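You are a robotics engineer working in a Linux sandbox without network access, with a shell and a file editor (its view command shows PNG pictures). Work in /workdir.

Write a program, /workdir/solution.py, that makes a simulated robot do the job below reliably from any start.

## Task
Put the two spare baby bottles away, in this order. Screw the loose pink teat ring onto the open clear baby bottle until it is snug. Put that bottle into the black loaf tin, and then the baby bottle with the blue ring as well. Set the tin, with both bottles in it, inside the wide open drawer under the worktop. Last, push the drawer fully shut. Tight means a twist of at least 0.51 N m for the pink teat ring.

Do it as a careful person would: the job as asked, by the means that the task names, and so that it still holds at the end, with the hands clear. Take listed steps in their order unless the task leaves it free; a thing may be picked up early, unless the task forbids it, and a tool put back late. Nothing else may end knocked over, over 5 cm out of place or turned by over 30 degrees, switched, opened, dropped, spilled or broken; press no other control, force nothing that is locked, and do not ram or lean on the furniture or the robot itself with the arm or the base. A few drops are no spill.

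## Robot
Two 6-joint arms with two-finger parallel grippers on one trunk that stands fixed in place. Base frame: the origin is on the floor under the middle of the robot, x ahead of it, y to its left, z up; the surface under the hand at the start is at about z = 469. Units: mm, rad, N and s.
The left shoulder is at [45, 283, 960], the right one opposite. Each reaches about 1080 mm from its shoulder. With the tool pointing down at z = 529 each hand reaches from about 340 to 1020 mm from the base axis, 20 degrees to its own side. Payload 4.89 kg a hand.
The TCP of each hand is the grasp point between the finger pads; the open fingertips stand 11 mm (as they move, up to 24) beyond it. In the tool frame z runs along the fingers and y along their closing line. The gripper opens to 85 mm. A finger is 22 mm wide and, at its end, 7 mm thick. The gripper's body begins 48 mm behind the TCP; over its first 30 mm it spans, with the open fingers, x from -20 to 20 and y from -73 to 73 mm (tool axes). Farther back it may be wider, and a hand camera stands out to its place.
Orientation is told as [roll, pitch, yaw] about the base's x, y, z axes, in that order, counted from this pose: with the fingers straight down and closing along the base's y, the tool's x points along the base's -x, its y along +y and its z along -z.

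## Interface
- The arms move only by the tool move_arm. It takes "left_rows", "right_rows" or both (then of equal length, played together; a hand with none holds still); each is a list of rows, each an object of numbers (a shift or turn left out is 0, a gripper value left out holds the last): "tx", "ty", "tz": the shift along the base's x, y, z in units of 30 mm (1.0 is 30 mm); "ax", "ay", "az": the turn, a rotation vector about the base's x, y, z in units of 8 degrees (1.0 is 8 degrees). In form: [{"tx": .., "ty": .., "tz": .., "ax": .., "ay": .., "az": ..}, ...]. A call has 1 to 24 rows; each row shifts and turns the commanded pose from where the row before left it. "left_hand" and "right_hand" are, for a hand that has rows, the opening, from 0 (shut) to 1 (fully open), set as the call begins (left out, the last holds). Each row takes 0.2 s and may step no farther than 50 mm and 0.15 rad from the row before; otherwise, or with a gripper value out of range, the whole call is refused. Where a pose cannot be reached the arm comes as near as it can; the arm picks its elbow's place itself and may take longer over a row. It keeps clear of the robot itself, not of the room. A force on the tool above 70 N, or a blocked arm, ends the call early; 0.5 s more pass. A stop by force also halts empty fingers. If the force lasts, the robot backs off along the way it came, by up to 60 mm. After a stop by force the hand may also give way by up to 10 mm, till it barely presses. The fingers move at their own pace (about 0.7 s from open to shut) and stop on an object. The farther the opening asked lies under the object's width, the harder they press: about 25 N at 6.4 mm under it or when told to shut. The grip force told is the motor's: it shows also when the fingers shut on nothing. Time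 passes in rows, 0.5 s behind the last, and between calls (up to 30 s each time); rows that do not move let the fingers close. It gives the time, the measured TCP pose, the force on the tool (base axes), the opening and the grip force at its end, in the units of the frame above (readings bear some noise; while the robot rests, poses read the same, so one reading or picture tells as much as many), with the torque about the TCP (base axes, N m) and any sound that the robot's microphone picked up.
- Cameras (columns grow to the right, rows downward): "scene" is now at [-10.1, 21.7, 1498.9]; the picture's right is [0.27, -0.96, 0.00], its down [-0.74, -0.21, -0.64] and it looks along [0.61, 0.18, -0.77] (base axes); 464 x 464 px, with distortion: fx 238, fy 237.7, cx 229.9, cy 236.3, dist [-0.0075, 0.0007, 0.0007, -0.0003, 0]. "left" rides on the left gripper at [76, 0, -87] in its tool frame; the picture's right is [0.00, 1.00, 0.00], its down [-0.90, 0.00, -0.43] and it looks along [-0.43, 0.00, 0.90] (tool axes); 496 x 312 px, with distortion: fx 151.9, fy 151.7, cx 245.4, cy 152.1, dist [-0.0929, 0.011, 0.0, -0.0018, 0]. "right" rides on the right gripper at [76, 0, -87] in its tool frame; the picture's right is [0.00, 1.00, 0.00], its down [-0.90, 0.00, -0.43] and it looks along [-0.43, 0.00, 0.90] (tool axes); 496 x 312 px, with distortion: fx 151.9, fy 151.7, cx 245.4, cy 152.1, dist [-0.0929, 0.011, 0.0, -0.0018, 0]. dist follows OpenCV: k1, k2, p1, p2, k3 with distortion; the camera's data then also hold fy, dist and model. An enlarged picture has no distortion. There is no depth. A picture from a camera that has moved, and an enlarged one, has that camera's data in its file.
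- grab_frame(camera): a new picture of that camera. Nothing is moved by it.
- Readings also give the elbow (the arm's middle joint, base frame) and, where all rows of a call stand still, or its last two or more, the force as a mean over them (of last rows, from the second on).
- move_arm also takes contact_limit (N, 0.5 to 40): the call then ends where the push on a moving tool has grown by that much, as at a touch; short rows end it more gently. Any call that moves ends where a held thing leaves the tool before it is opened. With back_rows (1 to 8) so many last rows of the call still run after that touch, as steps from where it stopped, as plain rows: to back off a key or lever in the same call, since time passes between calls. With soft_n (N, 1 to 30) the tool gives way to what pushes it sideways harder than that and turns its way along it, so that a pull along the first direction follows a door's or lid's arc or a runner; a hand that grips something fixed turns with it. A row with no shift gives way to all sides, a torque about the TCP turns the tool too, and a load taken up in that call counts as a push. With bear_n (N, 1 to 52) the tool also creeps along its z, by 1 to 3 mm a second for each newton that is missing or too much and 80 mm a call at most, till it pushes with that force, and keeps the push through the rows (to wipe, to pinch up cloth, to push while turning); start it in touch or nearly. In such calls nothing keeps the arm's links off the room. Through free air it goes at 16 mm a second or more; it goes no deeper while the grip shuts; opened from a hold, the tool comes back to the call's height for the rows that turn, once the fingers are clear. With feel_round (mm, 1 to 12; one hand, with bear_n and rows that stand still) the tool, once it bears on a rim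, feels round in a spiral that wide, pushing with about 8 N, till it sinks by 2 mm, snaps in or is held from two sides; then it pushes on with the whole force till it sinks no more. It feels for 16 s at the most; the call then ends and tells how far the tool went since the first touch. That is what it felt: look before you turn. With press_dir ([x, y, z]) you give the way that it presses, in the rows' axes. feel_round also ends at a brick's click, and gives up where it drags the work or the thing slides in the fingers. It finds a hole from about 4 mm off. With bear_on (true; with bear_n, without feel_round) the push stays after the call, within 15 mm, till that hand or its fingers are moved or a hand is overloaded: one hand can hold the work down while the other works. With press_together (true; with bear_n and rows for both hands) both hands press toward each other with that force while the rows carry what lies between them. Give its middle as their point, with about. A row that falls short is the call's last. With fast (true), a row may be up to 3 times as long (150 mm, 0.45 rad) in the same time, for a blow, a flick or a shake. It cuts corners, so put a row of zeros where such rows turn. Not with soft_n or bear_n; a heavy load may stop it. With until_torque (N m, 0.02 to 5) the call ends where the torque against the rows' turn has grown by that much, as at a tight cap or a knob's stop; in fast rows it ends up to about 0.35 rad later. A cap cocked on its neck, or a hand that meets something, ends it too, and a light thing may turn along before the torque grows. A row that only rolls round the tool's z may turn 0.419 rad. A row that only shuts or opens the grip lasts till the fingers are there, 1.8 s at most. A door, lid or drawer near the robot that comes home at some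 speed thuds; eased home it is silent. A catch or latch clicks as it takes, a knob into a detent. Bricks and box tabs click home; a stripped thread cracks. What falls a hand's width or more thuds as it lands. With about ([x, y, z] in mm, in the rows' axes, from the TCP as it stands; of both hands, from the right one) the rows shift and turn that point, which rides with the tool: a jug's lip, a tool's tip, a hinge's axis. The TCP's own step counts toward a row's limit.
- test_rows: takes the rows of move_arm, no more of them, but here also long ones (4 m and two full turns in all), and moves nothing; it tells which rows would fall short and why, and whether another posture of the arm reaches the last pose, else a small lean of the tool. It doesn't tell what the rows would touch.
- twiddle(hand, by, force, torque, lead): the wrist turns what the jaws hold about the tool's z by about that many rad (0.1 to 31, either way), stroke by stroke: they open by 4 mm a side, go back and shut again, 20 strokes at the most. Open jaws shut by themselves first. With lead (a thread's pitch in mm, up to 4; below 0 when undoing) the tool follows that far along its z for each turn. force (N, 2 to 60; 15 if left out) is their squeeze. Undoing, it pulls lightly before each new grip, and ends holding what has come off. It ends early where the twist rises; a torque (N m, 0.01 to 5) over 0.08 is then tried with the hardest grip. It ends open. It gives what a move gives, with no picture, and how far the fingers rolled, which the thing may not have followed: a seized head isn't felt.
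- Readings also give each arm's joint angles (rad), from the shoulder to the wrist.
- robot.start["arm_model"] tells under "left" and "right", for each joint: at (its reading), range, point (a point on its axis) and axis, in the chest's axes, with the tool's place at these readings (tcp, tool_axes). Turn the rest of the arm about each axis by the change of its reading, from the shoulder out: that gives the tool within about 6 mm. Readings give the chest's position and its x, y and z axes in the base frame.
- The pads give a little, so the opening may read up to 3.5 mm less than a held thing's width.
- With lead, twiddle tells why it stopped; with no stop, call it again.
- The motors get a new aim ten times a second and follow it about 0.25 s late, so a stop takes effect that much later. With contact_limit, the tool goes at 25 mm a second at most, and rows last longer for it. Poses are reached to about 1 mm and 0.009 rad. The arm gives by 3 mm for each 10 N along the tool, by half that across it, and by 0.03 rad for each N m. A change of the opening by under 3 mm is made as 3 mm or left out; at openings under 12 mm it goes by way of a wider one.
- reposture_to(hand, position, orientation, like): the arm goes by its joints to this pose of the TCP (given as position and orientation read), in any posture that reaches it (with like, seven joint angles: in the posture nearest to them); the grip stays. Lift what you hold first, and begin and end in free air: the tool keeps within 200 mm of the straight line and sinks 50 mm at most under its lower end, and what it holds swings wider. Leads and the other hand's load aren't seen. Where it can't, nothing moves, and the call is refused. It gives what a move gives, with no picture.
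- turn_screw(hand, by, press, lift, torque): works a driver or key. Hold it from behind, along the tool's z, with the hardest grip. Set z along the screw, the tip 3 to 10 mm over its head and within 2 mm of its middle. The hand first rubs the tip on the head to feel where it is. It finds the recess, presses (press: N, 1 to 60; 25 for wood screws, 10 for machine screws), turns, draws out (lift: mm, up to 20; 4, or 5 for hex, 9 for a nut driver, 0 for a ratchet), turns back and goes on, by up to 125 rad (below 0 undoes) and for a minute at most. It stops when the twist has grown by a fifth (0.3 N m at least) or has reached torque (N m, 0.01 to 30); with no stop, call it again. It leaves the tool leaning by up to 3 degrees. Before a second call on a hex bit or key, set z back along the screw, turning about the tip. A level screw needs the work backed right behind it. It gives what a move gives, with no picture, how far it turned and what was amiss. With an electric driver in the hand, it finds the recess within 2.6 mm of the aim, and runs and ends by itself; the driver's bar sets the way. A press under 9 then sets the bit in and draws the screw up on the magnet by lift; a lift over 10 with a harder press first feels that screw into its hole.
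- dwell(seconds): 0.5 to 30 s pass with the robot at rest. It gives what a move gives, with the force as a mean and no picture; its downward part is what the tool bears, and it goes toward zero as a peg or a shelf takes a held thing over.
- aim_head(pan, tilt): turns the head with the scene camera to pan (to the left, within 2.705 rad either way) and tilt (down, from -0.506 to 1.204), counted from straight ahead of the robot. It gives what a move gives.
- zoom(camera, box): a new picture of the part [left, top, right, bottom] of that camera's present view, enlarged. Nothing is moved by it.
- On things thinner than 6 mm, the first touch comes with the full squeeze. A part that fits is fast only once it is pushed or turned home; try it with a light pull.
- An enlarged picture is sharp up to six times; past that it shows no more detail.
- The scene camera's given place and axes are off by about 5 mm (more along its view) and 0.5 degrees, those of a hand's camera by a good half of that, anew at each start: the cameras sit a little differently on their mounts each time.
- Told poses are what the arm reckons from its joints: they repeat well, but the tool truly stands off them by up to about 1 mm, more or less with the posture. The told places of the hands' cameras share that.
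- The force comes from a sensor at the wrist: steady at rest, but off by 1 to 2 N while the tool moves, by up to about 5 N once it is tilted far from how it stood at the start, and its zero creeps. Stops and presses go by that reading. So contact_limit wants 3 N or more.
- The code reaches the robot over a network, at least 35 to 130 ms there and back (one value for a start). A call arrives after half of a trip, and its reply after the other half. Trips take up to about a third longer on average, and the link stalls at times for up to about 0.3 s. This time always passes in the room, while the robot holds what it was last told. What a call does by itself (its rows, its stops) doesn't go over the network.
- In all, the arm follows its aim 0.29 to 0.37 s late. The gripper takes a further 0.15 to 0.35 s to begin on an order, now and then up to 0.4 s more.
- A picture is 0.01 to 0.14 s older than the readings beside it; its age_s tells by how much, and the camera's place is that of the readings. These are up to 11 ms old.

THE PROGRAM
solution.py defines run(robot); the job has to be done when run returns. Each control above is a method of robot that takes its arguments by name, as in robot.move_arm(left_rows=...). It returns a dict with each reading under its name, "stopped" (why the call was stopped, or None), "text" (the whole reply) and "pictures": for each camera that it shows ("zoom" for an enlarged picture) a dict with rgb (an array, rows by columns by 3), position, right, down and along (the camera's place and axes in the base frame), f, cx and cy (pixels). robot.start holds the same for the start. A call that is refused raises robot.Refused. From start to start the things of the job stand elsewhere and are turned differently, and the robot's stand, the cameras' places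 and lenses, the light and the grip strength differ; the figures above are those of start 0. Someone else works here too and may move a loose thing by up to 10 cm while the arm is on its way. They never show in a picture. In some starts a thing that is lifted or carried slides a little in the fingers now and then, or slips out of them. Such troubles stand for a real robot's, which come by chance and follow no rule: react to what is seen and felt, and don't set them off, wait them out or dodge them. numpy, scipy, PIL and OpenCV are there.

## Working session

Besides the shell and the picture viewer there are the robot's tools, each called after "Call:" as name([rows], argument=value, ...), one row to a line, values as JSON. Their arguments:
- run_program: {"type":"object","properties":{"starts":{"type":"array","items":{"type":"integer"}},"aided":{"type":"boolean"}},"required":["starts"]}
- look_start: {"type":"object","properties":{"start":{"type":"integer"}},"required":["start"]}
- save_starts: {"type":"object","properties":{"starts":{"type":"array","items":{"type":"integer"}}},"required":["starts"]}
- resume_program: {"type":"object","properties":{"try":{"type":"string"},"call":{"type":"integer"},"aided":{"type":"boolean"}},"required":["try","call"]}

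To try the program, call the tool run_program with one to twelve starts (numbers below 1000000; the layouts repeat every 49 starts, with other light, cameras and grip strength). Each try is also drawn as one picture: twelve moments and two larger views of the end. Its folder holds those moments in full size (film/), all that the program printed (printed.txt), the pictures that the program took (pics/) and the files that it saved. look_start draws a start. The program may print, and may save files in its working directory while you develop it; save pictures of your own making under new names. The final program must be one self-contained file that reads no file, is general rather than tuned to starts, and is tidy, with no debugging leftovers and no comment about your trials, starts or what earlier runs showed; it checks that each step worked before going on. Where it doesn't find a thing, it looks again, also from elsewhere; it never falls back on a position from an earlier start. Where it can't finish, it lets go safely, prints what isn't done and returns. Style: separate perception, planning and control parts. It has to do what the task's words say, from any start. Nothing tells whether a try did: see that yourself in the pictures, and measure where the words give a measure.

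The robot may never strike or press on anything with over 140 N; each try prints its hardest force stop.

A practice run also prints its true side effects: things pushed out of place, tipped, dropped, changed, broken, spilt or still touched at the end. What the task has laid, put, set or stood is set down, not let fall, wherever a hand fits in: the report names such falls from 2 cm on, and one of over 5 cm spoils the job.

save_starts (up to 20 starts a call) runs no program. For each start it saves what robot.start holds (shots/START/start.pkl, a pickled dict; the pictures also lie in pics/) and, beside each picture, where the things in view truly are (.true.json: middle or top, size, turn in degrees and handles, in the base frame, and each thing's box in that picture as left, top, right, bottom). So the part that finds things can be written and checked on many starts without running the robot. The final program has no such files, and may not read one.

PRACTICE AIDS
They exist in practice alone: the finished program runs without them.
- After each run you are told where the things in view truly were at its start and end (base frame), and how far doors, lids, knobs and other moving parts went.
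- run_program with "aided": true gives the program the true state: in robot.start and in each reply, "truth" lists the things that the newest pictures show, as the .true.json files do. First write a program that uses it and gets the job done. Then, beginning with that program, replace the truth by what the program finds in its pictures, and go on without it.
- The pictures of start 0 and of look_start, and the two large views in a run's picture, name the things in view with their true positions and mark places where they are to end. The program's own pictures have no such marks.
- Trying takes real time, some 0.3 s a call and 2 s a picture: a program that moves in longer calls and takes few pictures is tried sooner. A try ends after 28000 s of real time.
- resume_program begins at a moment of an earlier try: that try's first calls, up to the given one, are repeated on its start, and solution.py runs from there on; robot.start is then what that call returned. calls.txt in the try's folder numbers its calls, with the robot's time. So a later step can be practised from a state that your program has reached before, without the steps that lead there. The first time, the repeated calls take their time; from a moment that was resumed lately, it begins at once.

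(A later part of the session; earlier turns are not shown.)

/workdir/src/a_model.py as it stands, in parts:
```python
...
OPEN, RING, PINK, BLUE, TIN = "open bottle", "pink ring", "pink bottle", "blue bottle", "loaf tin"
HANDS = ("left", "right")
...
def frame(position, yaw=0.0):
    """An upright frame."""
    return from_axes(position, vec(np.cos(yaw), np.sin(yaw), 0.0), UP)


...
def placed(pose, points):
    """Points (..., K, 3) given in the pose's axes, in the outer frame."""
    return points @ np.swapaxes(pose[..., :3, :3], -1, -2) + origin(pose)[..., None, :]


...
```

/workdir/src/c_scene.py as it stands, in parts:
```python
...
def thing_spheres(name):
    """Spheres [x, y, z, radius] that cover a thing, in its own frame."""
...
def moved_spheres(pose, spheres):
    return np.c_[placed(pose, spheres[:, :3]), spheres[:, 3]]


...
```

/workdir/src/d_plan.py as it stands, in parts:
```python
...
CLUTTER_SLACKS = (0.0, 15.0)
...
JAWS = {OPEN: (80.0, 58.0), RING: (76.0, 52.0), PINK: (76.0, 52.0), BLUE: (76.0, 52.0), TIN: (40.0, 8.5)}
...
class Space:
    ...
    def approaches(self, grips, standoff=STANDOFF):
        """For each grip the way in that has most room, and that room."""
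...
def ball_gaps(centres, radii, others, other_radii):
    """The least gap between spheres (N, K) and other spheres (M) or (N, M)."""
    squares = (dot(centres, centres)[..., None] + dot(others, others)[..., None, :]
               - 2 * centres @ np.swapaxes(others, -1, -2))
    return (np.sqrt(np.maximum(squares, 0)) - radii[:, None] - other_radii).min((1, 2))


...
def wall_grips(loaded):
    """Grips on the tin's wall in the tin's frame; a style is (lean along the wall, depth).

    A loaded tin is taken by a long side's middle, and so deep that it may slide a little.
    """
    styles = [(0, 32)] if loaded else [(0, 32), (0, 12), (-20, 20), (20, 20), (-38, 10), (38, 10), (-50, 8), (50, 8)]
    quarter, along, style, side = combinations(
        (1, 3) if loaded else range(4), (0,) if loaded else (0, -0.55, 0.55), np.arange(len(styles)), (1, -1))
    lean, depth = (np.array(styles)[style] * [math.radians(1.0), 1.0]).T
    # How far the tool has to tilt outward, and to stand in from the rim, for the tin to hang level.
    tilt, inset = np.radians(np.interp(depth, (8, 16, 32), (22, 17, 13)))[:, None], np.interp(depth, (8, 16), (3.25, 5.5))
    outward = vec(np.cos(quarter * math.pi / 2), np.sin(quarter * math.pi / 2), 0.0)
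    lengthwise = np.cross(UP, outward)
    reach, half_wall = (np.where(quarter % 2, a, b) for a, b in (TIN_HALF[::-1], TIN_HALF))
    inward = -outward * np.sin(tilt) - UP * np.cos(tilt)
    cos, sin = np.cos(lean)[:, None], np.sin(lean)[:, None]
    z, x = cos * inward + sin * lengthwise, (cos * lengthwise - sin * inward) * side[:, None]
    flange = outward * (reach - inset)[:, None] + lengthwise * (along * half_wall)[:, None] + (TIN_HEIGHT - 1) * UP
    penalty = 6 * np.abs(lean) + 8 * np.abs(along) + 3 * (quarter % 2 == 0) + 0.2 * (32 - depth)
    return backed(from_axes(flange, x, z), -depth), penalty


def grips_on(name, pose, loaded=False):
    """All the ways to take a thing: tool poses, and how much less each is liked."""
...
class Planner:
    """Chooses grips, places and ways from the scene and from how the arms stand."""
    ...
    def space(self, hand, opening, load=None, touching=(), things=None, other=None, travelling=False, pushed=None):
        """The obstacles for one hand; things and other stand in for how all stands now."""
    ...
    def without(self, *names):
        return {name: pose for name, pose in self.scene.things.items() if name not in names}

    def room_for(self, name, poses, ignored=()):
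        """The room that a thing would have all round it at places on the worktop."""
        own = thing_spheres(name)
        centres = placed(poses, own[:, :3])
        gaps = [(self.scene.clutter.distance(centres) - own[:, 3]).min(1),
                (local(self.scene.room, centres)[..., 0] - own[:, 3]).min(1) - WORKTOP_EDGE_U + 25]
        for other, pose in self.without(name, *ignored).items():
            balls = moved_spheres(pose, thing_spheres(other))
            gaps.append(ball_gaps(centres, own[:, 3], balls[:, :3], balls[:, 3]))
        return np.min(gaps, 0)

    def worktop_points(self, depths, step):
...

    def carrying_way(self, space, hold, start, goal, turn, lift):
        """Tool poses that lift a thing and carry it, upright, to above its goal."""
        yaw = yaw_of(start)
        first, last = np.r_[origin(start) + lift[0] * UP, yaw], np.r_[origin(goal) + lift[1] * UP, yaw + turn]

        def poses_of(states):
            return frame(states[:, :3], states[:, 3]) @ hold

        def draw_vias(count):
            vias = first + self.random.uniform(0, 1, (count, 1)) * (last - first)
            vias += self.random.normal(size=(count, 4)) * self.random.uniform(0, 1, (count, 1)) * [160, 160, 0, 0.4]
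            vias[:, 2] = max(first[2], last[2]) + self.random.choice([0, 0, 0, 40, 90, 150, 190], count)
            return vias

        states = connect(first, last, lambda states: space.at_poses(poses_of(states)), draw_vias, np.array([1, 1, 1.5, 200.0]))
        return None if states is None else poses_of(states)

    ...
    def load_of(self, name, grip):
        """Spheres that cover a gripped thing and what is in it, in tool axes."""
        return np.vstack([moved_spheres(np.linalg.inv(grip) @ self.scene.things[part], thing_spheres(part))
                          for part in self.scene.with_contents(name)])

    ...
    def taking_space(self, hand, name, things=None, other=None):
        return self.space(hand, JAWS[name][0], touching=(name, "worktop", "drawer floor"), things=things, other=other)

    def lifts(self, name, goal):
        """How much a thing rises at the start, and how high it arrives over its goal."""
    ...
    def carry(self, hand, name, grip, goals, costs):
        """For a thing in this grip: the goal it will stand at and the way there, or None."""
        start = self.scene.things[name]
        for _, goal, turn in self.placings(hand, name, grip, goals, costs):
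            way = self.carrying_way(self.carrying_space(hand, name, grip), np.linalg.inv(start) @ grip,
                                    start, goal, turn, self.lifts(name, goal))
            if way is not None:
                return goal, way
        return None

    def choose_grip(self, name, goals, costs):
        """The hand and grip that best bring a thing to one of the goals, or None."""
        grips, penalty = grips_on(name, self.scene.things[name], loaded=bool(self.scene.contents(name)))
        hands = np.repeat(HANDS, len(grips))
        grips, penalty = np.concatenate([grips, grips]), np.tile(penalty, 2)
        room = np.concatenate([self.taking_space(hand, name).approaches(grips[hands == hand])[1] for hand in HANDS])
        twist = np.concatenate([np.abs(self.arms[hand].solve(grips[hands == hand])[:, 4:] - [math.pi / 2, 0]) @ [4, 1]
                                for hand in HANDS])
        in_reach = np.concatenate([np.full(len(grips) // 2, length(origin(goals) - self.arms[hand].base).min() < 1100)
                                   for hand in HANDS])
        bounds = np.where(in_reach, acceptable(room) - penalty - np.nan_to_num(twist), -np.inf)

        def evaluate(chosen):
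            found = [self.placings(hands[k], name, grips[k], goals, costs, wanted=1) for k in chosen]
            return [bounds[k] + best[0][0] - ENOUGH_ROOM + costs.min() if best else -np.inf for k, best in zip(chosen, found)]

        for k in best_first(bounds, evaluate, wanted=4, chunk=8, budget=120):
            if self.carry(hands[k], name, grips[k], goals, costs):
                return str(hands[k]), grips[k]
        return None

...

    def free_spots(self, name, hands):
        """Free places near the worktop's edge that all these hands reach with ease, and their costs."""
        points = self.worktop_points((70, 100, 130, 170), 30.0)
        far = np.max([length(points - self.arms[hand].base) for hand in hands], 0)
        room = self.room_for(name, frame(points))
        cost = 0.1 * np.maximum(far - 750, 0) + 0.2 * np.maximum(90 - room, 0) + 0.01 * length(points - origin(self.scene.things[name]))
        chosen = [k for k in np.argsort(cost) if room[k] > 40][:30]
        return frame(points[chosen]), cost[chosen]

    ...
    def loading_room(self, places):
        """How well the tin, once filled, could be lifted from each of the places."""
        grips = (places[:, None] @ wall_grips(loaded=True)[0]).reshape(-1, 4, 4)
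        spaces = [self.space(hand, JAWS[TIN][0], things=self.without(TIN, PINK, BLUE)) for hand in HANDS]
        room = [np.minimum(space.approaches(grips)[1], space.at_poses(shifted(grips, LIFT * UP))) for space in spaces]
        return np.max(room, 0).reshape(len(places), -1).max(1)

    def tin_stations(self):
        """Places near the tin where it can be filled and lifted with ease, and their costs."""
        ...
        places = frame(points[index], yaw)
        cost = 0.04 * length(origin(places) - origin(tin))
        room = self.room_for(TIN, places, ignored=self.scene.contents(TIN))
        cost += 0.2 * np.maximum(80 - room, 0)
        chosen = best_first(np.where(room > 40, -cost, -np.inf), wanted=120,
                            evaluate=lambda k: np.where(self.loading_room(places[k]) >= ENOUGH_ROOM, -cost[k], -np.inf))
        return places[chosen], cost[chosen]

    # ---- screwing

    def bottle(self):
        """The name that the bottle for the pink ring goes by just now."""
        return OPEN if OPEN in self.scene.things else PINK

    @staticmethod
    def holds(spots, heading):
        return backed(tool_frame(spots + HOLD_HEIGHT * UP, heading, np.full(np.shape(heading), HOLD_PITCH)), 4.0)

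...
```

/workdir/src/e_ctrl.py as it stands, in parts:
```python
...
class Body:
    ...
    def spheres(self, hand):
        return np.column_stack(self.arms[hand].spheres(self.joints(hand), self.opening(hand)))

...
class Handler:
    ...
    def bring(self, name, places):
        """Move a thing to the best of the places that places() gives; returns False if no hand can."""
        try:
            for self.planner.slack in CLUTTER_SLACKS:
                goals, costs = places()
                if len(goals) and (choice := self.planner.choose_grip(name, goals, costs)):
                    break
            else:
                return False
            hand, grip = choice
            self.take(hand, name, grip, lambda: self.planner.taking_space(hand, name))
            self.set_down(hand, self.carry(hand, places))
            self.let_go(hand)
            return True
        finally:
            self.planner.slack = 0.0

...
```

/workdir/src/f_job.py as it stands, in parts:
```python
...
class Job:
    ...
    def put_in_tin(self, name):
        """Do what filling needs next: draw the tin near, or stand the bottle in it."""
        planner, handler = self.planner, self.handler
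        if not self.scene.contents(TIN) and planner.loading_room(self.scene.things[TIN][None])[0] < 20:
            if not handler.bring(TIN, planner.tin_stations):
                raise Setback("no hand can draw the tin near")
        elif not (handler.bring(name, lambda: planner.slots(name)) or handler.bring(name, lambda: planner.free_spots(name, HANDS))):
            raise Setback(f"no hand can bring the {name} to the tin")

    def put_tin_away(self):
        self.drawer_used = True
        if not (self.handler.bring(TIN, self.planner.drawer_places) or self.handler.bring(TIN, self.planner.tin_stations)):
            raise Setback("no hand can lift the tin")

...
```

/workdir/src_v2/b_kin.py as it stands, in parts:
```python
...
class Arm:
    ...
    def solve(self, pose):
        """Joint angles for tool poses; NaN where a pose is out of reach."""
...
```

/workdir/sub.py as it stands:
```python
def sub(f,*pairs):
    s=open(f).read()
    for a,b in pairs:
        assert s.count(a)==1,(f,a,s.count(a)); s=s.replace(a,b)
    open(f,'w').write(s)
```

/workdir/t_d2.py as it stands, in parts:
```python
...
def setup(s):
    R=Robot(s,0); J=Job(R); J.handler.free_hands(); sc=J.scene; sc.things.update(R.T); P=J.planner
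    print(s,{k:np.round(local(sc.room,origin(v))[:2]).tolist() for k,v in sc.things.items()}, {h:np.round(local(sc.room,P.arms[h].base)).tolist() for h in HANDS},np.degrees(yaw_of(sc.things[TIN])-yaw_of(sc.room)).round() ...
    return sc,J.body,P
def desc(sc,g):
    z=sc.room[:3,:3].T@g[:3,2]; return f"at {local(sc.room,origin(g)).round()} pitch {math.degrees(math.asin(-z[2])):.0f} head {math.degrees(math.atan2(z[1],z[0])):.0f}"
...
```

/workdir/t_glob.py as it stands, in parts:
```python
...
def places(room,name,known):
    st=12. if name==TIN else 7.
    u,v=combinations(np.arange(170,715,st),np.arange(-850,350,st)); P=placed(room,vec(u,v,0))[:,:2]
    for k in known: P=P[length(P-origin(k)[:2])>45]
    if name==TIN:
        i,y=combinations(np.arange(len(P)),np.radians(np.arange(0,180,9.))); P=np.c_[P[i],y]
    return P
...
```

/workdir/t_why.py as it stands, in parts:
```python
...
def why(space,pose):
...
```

```bash
cd /workdir; pkill -f fake.py; python3 - <<'EOF'
from sub import sub
sub('src/d_plan.py',("spaces = [self.space(hand, JAWS[TIN][0], things=self.without(TIN, PINK, BLUE)) for hand in HANDS]","spaces = [self.taking_space(hand, TIN, self.without(TIN, PINK, BLUE)) for hand in HANDS]"))
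EOF
export OMP_NUM_THREADS=1; (HM=hm71.pkl python3 fake.py 0 22 > o2 &); HM=hm71t.pkl python3 t_d2.py | head -14 | cut -c1-220; sleep 20; cat o2
```

```text
22 {'open bottle': [368.0, -100.0], 'blue bottle': [257.0, -537.0], 'loaf tin': [564.0, -167.0], 'pink ring': [230.0, 60.0]} {'left': [-50.0, 575.0, 960.0], 'right': [-644.0, -19.0, 960.0]} 55.0
loading [-46.]
51 [([346.0, -240.0], 70), ([346.0, -240.0], 85), ([346.0, -200.0], 70), ([346.0, -280.0], 55)]
left at [ 472. -247.  972.] pitch 47 head -11 room 12 ['lee:24#-1 wall cupboards:50#18', 'clutter:37#18 lee:56#-1', 'clutter:12#16 lee:42#-1']
left at [ 471. -248.  974.] pitch 37 head -18 room 9 ['lee:63#-1 wall cupboards:72#18', 'clutter:41#18 lee:70#-1', 'clutter:9#18 loaf tin:40#26']
left at [ 501. -269.  974.] pitch 37 head -18 room 4 ['lee:41#-1 clutter:53#18', 'clutter:24#18 lee:65#-1', 'clutter:4#16 loaf tin:25#26']
left at [ 472. -247.  972.] pitch 47 head -11 room 1 ['lee:11#-1 wall cupboards:50#18', 'lee:6#-1 clutter:37#18', 'lee:1#-1 clutter:12#16']
36 {'open bottle': [402.0, -127.0], 'blue bottle': [391.0, -235.0], 'loaf tin': [564.0, -243.0], 'pink ring': [230.0, 60.0]} {'left': [-50.0, 575.0, 960.0], 'right': [-644.0, -19.0, 960.0]} 84.0
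loading [-999.]
5 [([256.0, -320.0], 99), ([256.0, -160.0], 84), ([256.0, -280.0], 99), ([256.0, -200.0], 84)]
left at [ 583. -130.  961.] pitch 65 head -43 room -46 ['clutter:-46#16 wall cupboards:-39#22', 'clutter:-46#15 wall cupboards:44#22', 'clutter:-46#15 loaf tin:42#26']
left at [ 583. -130.  961.] pitch 65 head -43 room -46 ['clutter:-46#16 wall cupboards:-39#22', 'clutter:-46#15 wall cupboards:44#22', 'clutter:-46#15 loaf tin:40#28']
left at [ 583. -126.  972.] pitch 47 head -30 room -46 ['clutter:-46#18 wall cupboards:-18#22', 'clutter:-46#17 lee:62#-1', 'clutter:-46#15 loaf tin:35#27']
left at [ 583. -126.  972.] pitch 47 head -30 room -46 ['clutter:-46#18 wall cupboards:-18#22', 'clutter:-46#17 wall cupboards:89#22', 'clutter:-46#15 loaf tin:37#26']
22 12s T221 c71 Ll Lr ob:rp35r35 ob:rp25r35 pr:lp90r14 Ll Lr Ll Lr | Setback: no hand can draw the tin near / Setback: no hand can draw the tin near / Setback: no hand can draw the tin near / Setback: no hand can draw the tin near / Setback: no hand can draw the tin near / Setback: no hand can draw the tin near / Setback: no hand can draw the tin near / Setback: no hand can draw the tin near / Setback: no hand can draw the tin near / Not done
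```

```bash
cd /workdir; python3 - <<'EOF'
from sub import sub
sub('src/d_plan.py',
("    styles = [(0, 32)] if loaded else [(0, 32), (0, 12), (-20, 20), (20, 20), (-38, 10), (38, 10), (-50, 8), (50, 8)]\n",
 "    styles = [(0, 32)] if loaded else [(0, 32), (0, 12), (0, -13)] + [\n        (sign * lean, depth) for lean, depth in ((20, 20), (38, 10), (50, 8), (15, -13), (30, -12)) for sign in (1, -1)]\n"),
("    tilt, inset = np.radians(np.interp(depth, (8, 16, 32), (22, 17, 13)))[:, None], np.interp(depth, (8, 16), (3.25, 5.5))\n",
 "    tilt, inset = np.radians(np.interp(depth, (-13, 8, 16, 32), (44, 22, 17, 13)))[:, None], np.interp(depth, (8, 16), (3.25, 5.5))\n"),
("+ 0.2 * (32 - depth)\n", "+ 0.2 * (32 - depth) + 14 * (depth < 0)\n"),
("    def carrying_way(self, space, hold, start, goal, turn, lift):\n", "    def carrying_way(self, space, hold, start, goal, turn, lift, hops):\n"),
('"""Tool poses that lift a thing and carry it, upright, to above its goal."""', '"""Tool poses that lift a thing and carry it, upright, to above its goal; on the way it may rise by one of the hops."""'),
("self.random.choice([0, 0, 0, 40, 90, 150, 190], count)", "self.random.choice(hops, count)"),
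("start, goal, turn, self.lifts(name, goal))\n", "start, goal, turn, self.lifts(name, goal), [0] if name == TIN else [0, 0, 0, 40, 90, 150, 190])\n"),
('''    def free_spots(self, name, hands):
        """Free places near the worktop's edge that all these hands reach with ease, and their costs."""
''','''    def free_spots(self, name, hands, lane=None):
        """Free places near the worktop's edge that all these hands reach with ease, and their costs."""
'''),
("        room = self.room_for(name, frame(points))\n        cost = 0.1 *", "        room = self.room_for(name, frame(points))\n        if lane is not None:\n            room = np.minimum(room, gap_to(name, frame(points), lane) + 10)\n        cost = 0.1 *"),
('''        for other, pose in self.without(name, *ignored).items():
            balls = moved_spheres(pose, thing_spheres(other))
            gaps.append(ball_gaps(centres, own[:, 3], balls[:, :3], balls[:, 3]))
        return np.min(gaps, 0)
''','''        return np.min(gaps + [gap_to(name, poses, self.scene.spheres(besides=[name, *ignored]))], 0)
'''),
("    return (np.sqrt(np.maximum(squares, 0)) - radii[:, None] - other_radii).min((1, 2))\n",
 '''    return (np.sqrt(np.maximum(squares, 0)) - radii[:, None] - other_radii).min((1, 2), initial=np.inf)


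def gap_to(name, poses, spheres):
    """The gap between a thing at each of the poses and some spheres."""
    own = thing_spheres(name)
    return ball_gaps(placed(poses, own[:, :3]), own[:, 3], spheres[:, :3], spheres[:, 3])
'''),
('''    # ---- screwing
''','''    def tin_lane(self):
        """Spheres that cover the tin and the arm on their way to a station if no bottle stood about, or None."""
        planner = Planner(replace(self.scene, things=self.without(PINK, BLUE)), self.body)
        if (choice := planner.choose_grip(TIN, planner.tin_stations)) is None:
            return None
        hand, grip = choice
        arm, load = self.arms[hand], self.load_of(TIN, grip)
        carried = planner.carry(hand, TIN, grip, *planner.tin_stations())
        if carried is None:
            return None
        way = np.concatenate([planner.taking_space(hand, TIN).approaches(grip[None])[0][0], carried[1]])
        return np.vstack([np.column_stack(arm.spheres(joints, JAWS[TIN][0])) for joints in arm.solve(way)]
                         + [moved_spheres(pose, load) for pose in carried[1]])

    # ---- screwing
'''),
('''    def choose_grip(self, name, goals, costs):
        """The hand and grip that best bring a thing to one of the goals, or None."""
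''','''    def choose_grip(self, name, places):
        """The hand and grip that best bring a thing to one of the places, or None; the slack stays as it was needed."""
        for self.slack in CLUTTER_SLACKS:
            goals, costs = places()
            if len(goals) and (choice := self.best_grip(name, goals, costs)):
                return choice
        return None

    def best_grip(self, name, goals, costs):
'''))
sub('src/e_ctrl.py',
('''            for self.planner.slack in CLUTTER_SLACKS:
                goals, costs = places()
                if len(goals) and (choice := self.planner.choose_grip(name, goals, costs)):
                    break
            else:
                return False
''','''            if (choice := self.planner.choose_grip(name, places)) is None:
                return False
'''))
sub('src/f_job.py',
('''            if not handler.bring(TIN, planner.tin_stations):
''','''            if not (handler.bring(TIN, planner.tin_stations) or self.make_way()):
'''),
('''    def put_tin_away(self):
''','''    def make_way(self):
        """Move a bottle out of the lane along which the tin could be drawn near; returns whether one was moved."""
        lane, things = self.planner.tin_lane(), self.scene.things
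        return lane is not None and any(self.handler.bring(name, lambda: self.planner.free_spots(name, HANDS, lane))
                                        for name in (BLUE, PINK) if gap_to(name, things[name][None], lane)[0] < 20)

    def put_tin_away(self):
'''))
EOF
export OMP_NUM_THREADS=1; MM=14 HM=hm71.pkl ./fakeall.sh 0 22 36;  python3 - <<'EOF'
import os; os.environ['HM']='hm71.pkl'
from t_d2 import *
for s in (22,36):
    sc,b,P=setup(s); [sc.things.pop(n) for n in (OPEN,RING,BLUE)]
    G,pen=grips_on(TIN,sc.things[TIN]); sp=P.taking_space('left',TIN); W,r=sp.approaches(G)
    for i in np.argsort(-r)[:5]: print(desc(sc,G[i]),'room %.0f'%r[i],[why(sp,p) for p in W[i][[0,3,5]]])
EOF
```

```text
22 30s T607 c227 Ll Lr ob:rp35r35 ob:rp25r35 pr:lp90r14 lt:lp39r10 Ll Lr lt:lp39r10 Ll Lr lt:lp39r10 Ll Lr lt:lp39r10 Ll Lr lt:lp39r10 Ll Lr lt:lp39r10 Ll Lr lt:lp39r10 Ll Lr lt:lp39r10 Ll Lr lt:lp39r10 Ll Lr lt:lp39r10 Ll Lr lt:lp39r10 Ll Lr lt:lp39r10 | Setback: the fingers closed to 0 mm, not on 
36 44s T599 c232 Ll Lr ob:rp35r31 ob:rp25r35 pr:lp90r14 bb:lp45r35 pb:lp75r35 lt:lp46r9 Ll Lr lt:lp46r9 Ll Lr lt:lp46r9 Ll Lr lt:lp46r9 Ll Lr lt:lp46r9 Ll Lr lt:lp46r9 Ll Lr lt:lp46r9 Ll Lr lt:lp46r9 Ll Lr lt:lp46r9 Ll Lr lt:lp46r9 | Setback: the fingers closed to 0 mm, not on the loaf tin / Setback
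22 {'open bottle': [368.0, -100.0], 'blue bottle': [257.0, -537.0], 'loaf tin': [564.0, -167.0], 'pink ring': [230.0, 60.0]} {'left': [-50.0, 575.0, 960.0], 'right': [-644.0, -19.0, 960.0]} 55.0
at [ 465. -189.  987.] pitch 39 head 5 room 15 ['lee:36#-1 clutter:59#18', 'lee:48#-1 clutter:56#15', 'clutter:15#15 lee:51#-1']
at [ 465. -189.  987.] pitch 39 head 5 room 15 ['lee:36#-1 clutter:59#18', 'lee:48#-1 clutter:56#15', 'clutter:15#15 lee:51#-1']
at [ 472. -247.  972.] pitch 47 head -11 room 5 ['lee:24#-1 clutter:25#15', 'clutter:27#15 lee:56#-1', 'clutter:5#15 lee:42#-1']
at [ 472. -247.  972.] pitch 47 head -11 room 1 ['lee:11#-1 clutter:25#15', 'lee:6#-1 clutter:27#15', 'lee:1#-1 clutter:5#15']
at [558. -71. 974.] pitch 37 head 38 room -0 ['clutter:-20#18 lee:34#-1', 'unreach -0', 'clutter:-46#14 loaf tin:-24#28']
36 {'open bottle': [402.0, -127.0], 'blue bottle': [391.0, -235.0], 'loaf tin': [564.0, -243.0], 'pink ring': [230.0, 60.0]} {'left': [-50.0, 575.0, 960.0], 'right': [-644.0, -19.0, 960.0]} 84.0
at [ 494. -236.  988.] pitch 46 head -6 room -5 ['lee:9#-1 clutter:22#15', 'clutter:22#15 lee:46#-1', 'clutter:-5#14 lee:32#-1']
at [ 494. -236.  988.] pitch 46 head -6 room -5 ['lee:9#-1 clutter:22#15', 'clutter:22#15 lee:46#-1', 'clutter:-5#14 lee:32#-1']
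at [ 501. -171.  988.] pitch 44 head 15 room -8 ['clutter:24#18 lee:48#-1', 'clutter:24#15 lee:34#-1', 'clutter:-8#15 lee:38#-1']
at [ 501. -171.  988.] pitch 44 head 15 room -8 ['clutter:24#18 lee:48#-1', 'clutter:24#15 lee:34#-1', 'clutter:-8#15 lee:38#-1']
at [ 487. -301.  988.] pitch 44 head -27 room -10 ['clutter:5#15 lee:23#-1', 'clutter:7#15 lee:50#-1', 'clutter:-10#14 lee:15#-1']
```

```bash
cd /workdir && ls && wc -c src/* && cat build.sh fakeall.sh
```

```text
__pycache__
build.sh
cam.py
data.py
fake.py
fakeall.sh
hm71.pkl
hm71t.pkl
mont.py
mp.py
o0.pkl
o1
o1.pkl
o2
pics
prof.py
runs
sec.py
sec2.py
shots
solution.py
src
src_v2
start0
sub.py
t_clut.py
t_clut2.py
t_clut3.py
t_d.py
t_d2.py
t_d3.py
t_fit.py
t_glob.py
t_held.py
t_kin.py
t_lines.py
t_neck.py
t_neck2.py
t_open.py
t_open2.py
t_open3.py
t_open4.py
t_open5.py
t_pad.py
t_plan.py
t_plate.py
t_q.py
t_room.py
t_top.py
t_v.py
t_v1.py
t_why.py
t_x.py
tab.py
view
  4372 src/_c_camera_v1.py
 77367 src/_truth_v1.py
  5009 src/a_model.py
  5746 src/b_kin.py
  6068 src/c_camera.py
 18926 src/c_fit.py
  4192 src/c_scene.py
  9342 src/c_see.py
 36487 src/d_plan.py
  1572 src/e1.py
  1820 src/e2.py
  1125 src/e3.py
   927 src/e4.py
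  1064 src/e5.py
  1031 src/e6.py
   508 src/e7.py
  2075 src/e8.py
 12999 src/e_ctrl.py
 13044 src/f_job.py
  3536 src/x_lib.py
  5401 src/z_dev.py
  4918 src/z_truth.py
217529 total
#!/bin/bash
# build.sh dev|real
cd /workdir/src
P="a_model.py b_kin.py c_scene.py c_camera.py c_fit.py c_see.py d_plan.py e_ctrl.py f_job.py"
if [ "$1" = dev ]; then cat $P z_dev.py > ../solution.py; else cat $P > ../solution.py; fi
python3 -m py_compile ../solution.py
#!/bin/bash
# fakeall.sh JIT starts...
J=$1; shift; A=(); B=(); i=0
for s in "$@"; do if (( i++ % 2 )); then B+=($s); else A+=($s); fi; done
export OMP_NUM_THREADS=1 OPENBLAS_NUM_THREADS=1
python3 fake.py $J ${A[@]} > /tmp/p0.txt 2>&1 & python3 fake.py $J ${B[@]} > /tmp/p1.txt 2>&1; wait
cat /tmp/p0.txt /tmp/p1.txt | sort -n | cut -c1-300
```

```bash
cd /workdir && cat fake.py
```

```text
"""Kinematic stand-in for the robot, for testing the job logic. fake.py JIT starts..."""
import sys,time,json,pickle,io,contextlib
exec(''.join(open(f'src/{f}.py').read() for f in ('a_model','b_kin','c_scene','d_plan','e_ctrl','f_job')))
import glob,os
HM=pickle.load(open(os.environ.get('HM') or sorted(glob.glob('runs/018_start100/clutter*.pkl'))[-1],'rb'))[0]
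MOST_MOVES=int(os.environ.get('MM',11))
def true_clutter(room,things={}):
    h=HM.copy(); c=Clutter.cells()[...,:2]
    for x,y,_,r in moved_spheres(np.linalg.inv(room),Scene(room,None,things).spheres()): h[length(c-[x,y])<r+15]=0
    return Clutter(room,h)
def map_clutter(c,d,scene): return true_clutter(scene.room,scene.things)
def layout(s):
    T={}
    for c in ('scene','left','right'):
        for t in json.load(open(f'shots/{s}/pics/000_{c}.true.json'))['things']: T[t['name']]=t
    d=T['wide middle drawer inside']; room=frame(np.array(d['top'])*[1,1,0],math.radians(d['yaw']+90))
    f=lambda n,k=0: frame(np.r_[T[n]['centre'][:2],910.],k*math.radians(T[n]['yaw']))
    return room,{OPEN:f('pink baby bottle'),BLUE:f('chilled milk bottle'),TIN:f('loaf tin',1),RING:frame(origin(room@frame(vec(230,60,910))))}
class Robot:
    class Refused(Exception): pass
    def __init__(s,n,jit):
        s.start=pickle.load(open(f'shots/{n}/start.pkl','rb')); s.r=dict(s.start); s.room,s.T=layout(n); s.b=Body(s)
        s.P={h:s.b.pose(h) for h in HANDS}; s.op={h:85. for h in HANDS}; s.held={}; s.t=0; s.calls=0; s.log=[]; s.pushed=0
        s.rng=np.random.default_rng(jit*100+n); s.victim=[OPEN,RING,BLUE,TIN][s.rng.integers(4)] if jit else None
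    def reply(s,stopped=None,text=''):
        for h in HANDS:
            q=s.b.arms[h].solve(s.P[h])
            s.r.update({h+'_position':origin(s.P[h]).copy(),h+'_orientation':Rotation.from_matrix(s.P[h][:3,:3]@TOOL_AT_ZERO).as_euler('xyz'),h+'_joint angles':np.insert(q,2,0),h+'_opening':s.op[h],h+'_finger_force':25. if h in s.held else 0})
        s.calls+=1; s.t+=.6; s.r.update(stopped=stopped,text=text,clock=round(s.t)); return dict(s.r)
    def over(s,p): return (np.abs(local(s.T[TIN],origin(p))[:2])<TIN_HALF).all()
    def floor(s,n):
        p=s.T[n]
        if n==RING and length((origin(p)-origin(s.T[OPEN]))[:2])<5: return 1014
        if n!=TIN and s.over(p): return s.T[TIN][2,3]+4
        return 910 if local(s.room,origin(p))[0]>146 else 469
    def jaws(s,h,g):
        if g>0: s.op[h]=85*g; s.held.pop(h,None); return
        s.op[h]=0
        for n,p in s.T.items():
            l=local(p,origin(s.P[h]))
            if (n==TIN and 25<l[2]<76 and (np.abs(l[:2])<np.array(TIN_HALF)+5).all()) or (n!=TIN and length(l[:2])<14 and 0<l[2]<(40 if n==RING else 130)):
                s.op[h]=58. if n!=TIN and n!=RING and l[2]<90 else JAWS[n][1]; s.held[h]=n
    def move_arm(s,**a):
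        h='left' if 'left_rows' in a else 'right'; rows=a[h+'_rows']; assert len(rows)<=24
        if h+'_hand' in a: s.jaws(h,a[h+'_hand'])
        for r in rows:
            d=30*np.array([r.get(k,0) for k in('tx','ty','tz')]); w=ROW_TURN*np.array([r.get(k,0) for k in('ax','ay','az')])
            assert length(d)<=50 and (length(w)<=.15 or (length(w)<=.419 and abs(unit(w)@s.P[h][:3,2])>.999)),(d,w)
            P=shifted(s.P[h],d); P[:3,:3]=Rotation.from_rotvec(w).as_matrix()@P[:3,:3]; s.t+=.2
            q=s.b.arms[h].solve(P)
            if np.isnan(q).any(): s.log.append('!UNREACH'); return s.reply()
            M=P@np.linalg.inv(s.P[h]); s.P[h]=P
            if h in s.held:
                n=s.held[h]
                for k in [n]+[k for k in (PINK,BLUE) if n==TIN and k in s.T and s.over(s.T[k])]: s.T[k]=M@s.T[k]
                if 'contact_limit' in a and s.T[n][2,3]<=s.floor(n): return s.reply('as much as was asked')
            elif s.op[h]==0 and P[2,3]<760:
                tip=local(s.room,placed(P,vec(*combinations((-11,11),(-7,7)),24)))[:,0].max(); s.pushed=max(s.pushed,tip-PANEL_OUT_U)
                if s.pushed>=420 and 'contact_limit' in a: return s.reply('as much as was asked','click')
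            if s.victim in s.T and s.victim not in s.held.values() and length(origin(P)-origin(s.T[s.victim]))<300 and s.t>20: s.disturb()
        return s.reply()
    def disturb(s):
        n=s.victim; s.victim=None; P=Planner(Scene(s.room,true_clutter(s.room),s.T),s.b)
        for _ in range(100):
            a=s.rng.uniform(0,6.3); c=shifted(s.T[n],vec(np.cos(a),np.sin(a),0)*s.rng.uniform(60,100))
            if P.room_for(n,c[None])[0]>28 and min(length(origin(c)-a.base) for a in s.b.arms.values())<1060: s.T[n]=c; s.log.append('J:'+n); return
    def twiddle(s,hand,**a):
        s.T[PINK]=s.T.pop(OPEN); del s.T[RING]; s.held.pop(hand,None); s.held={h:PINK for h in s.held}; s.op[hand]=65.; s.t+=60
        return dict(s.reply(text='rose to the torque'),**{'fingers rolled':4.4})
class Eyes:
    def __init__(s,body):
        s.w=body.robot; s.scene=Scene(s.w.room,true_clutter(s.w.room,s.w.T)); s.cameras=s; s.first=[]
        v=[local(s.w.room,origin(p))[1] for n,p in s.w.T.items() if n!=OPEN]; s.middle=lambda:(min(v)+max(v))/2
    def update(s,n):
        p=s.w.T[n].copy(); s.scene.things[n]=p if n==TIN or n not in s.scene.things else frame(origin(p),yaw_of(s.scene.things[n]))
    def overview(s): return 0,0
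    def whole(s,h): s.w.log.append('L'+h[0]); return 0
    def search(s,names,p,d):
        for n in names: s.update(n)
    def watch(s):
        for n in s.scene.loose():
            if n in s.w.T: s.update(n)
    def inspect(s,n,h): s.update(n)
    def glimpse(s,n,h):
        if length(origin(s.w.T[n])-origin(s.scene.things[n]))>22: s.update(n)
    def sight(s,n,h): return 0
    def pinpoint(s,n,p): s.update(n); return origin(s.w.T[n]).copy()
    def ring_offset(s,h): return np.zeros(3)
_take=Handler.take
def take(self,hand,name,grip,space_now,*a):
    self.body.robot.log.append(f"{name.split()[0][0]}{name.split()[1][0]}:{hand[0]}p{math.degrees(math.asin(min(1,-grip[2,2]))):.0f}r{space_now().approaches(grip[None])[1][0]:.0f}"); _take(self,hand,name,grip,space_now,*a)
Handler.take=take
def sim(n,jit=0):
    R=Robot(n,jit); o=io.StringIO(); J=Job(R)
    with contextlib.redirect_stdout(o): print('Not done' if J.run() else 'Done')
    return R,J,' '.join(R.log)+' | '+' / '.join(l for l in o.getvalue().split('\n') if l.startswith(('Set','Not','Done','The')))
if __name__=='__main__':
    for n in map(int,sys.argv[2:]):
        t=time.time(); R,J,o=sim(n,int(sys.argv[1])); print(n,f'{time.time()-t:.0f}s T{R.t:.0f} c{R.calls}',o,flush=True)
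```

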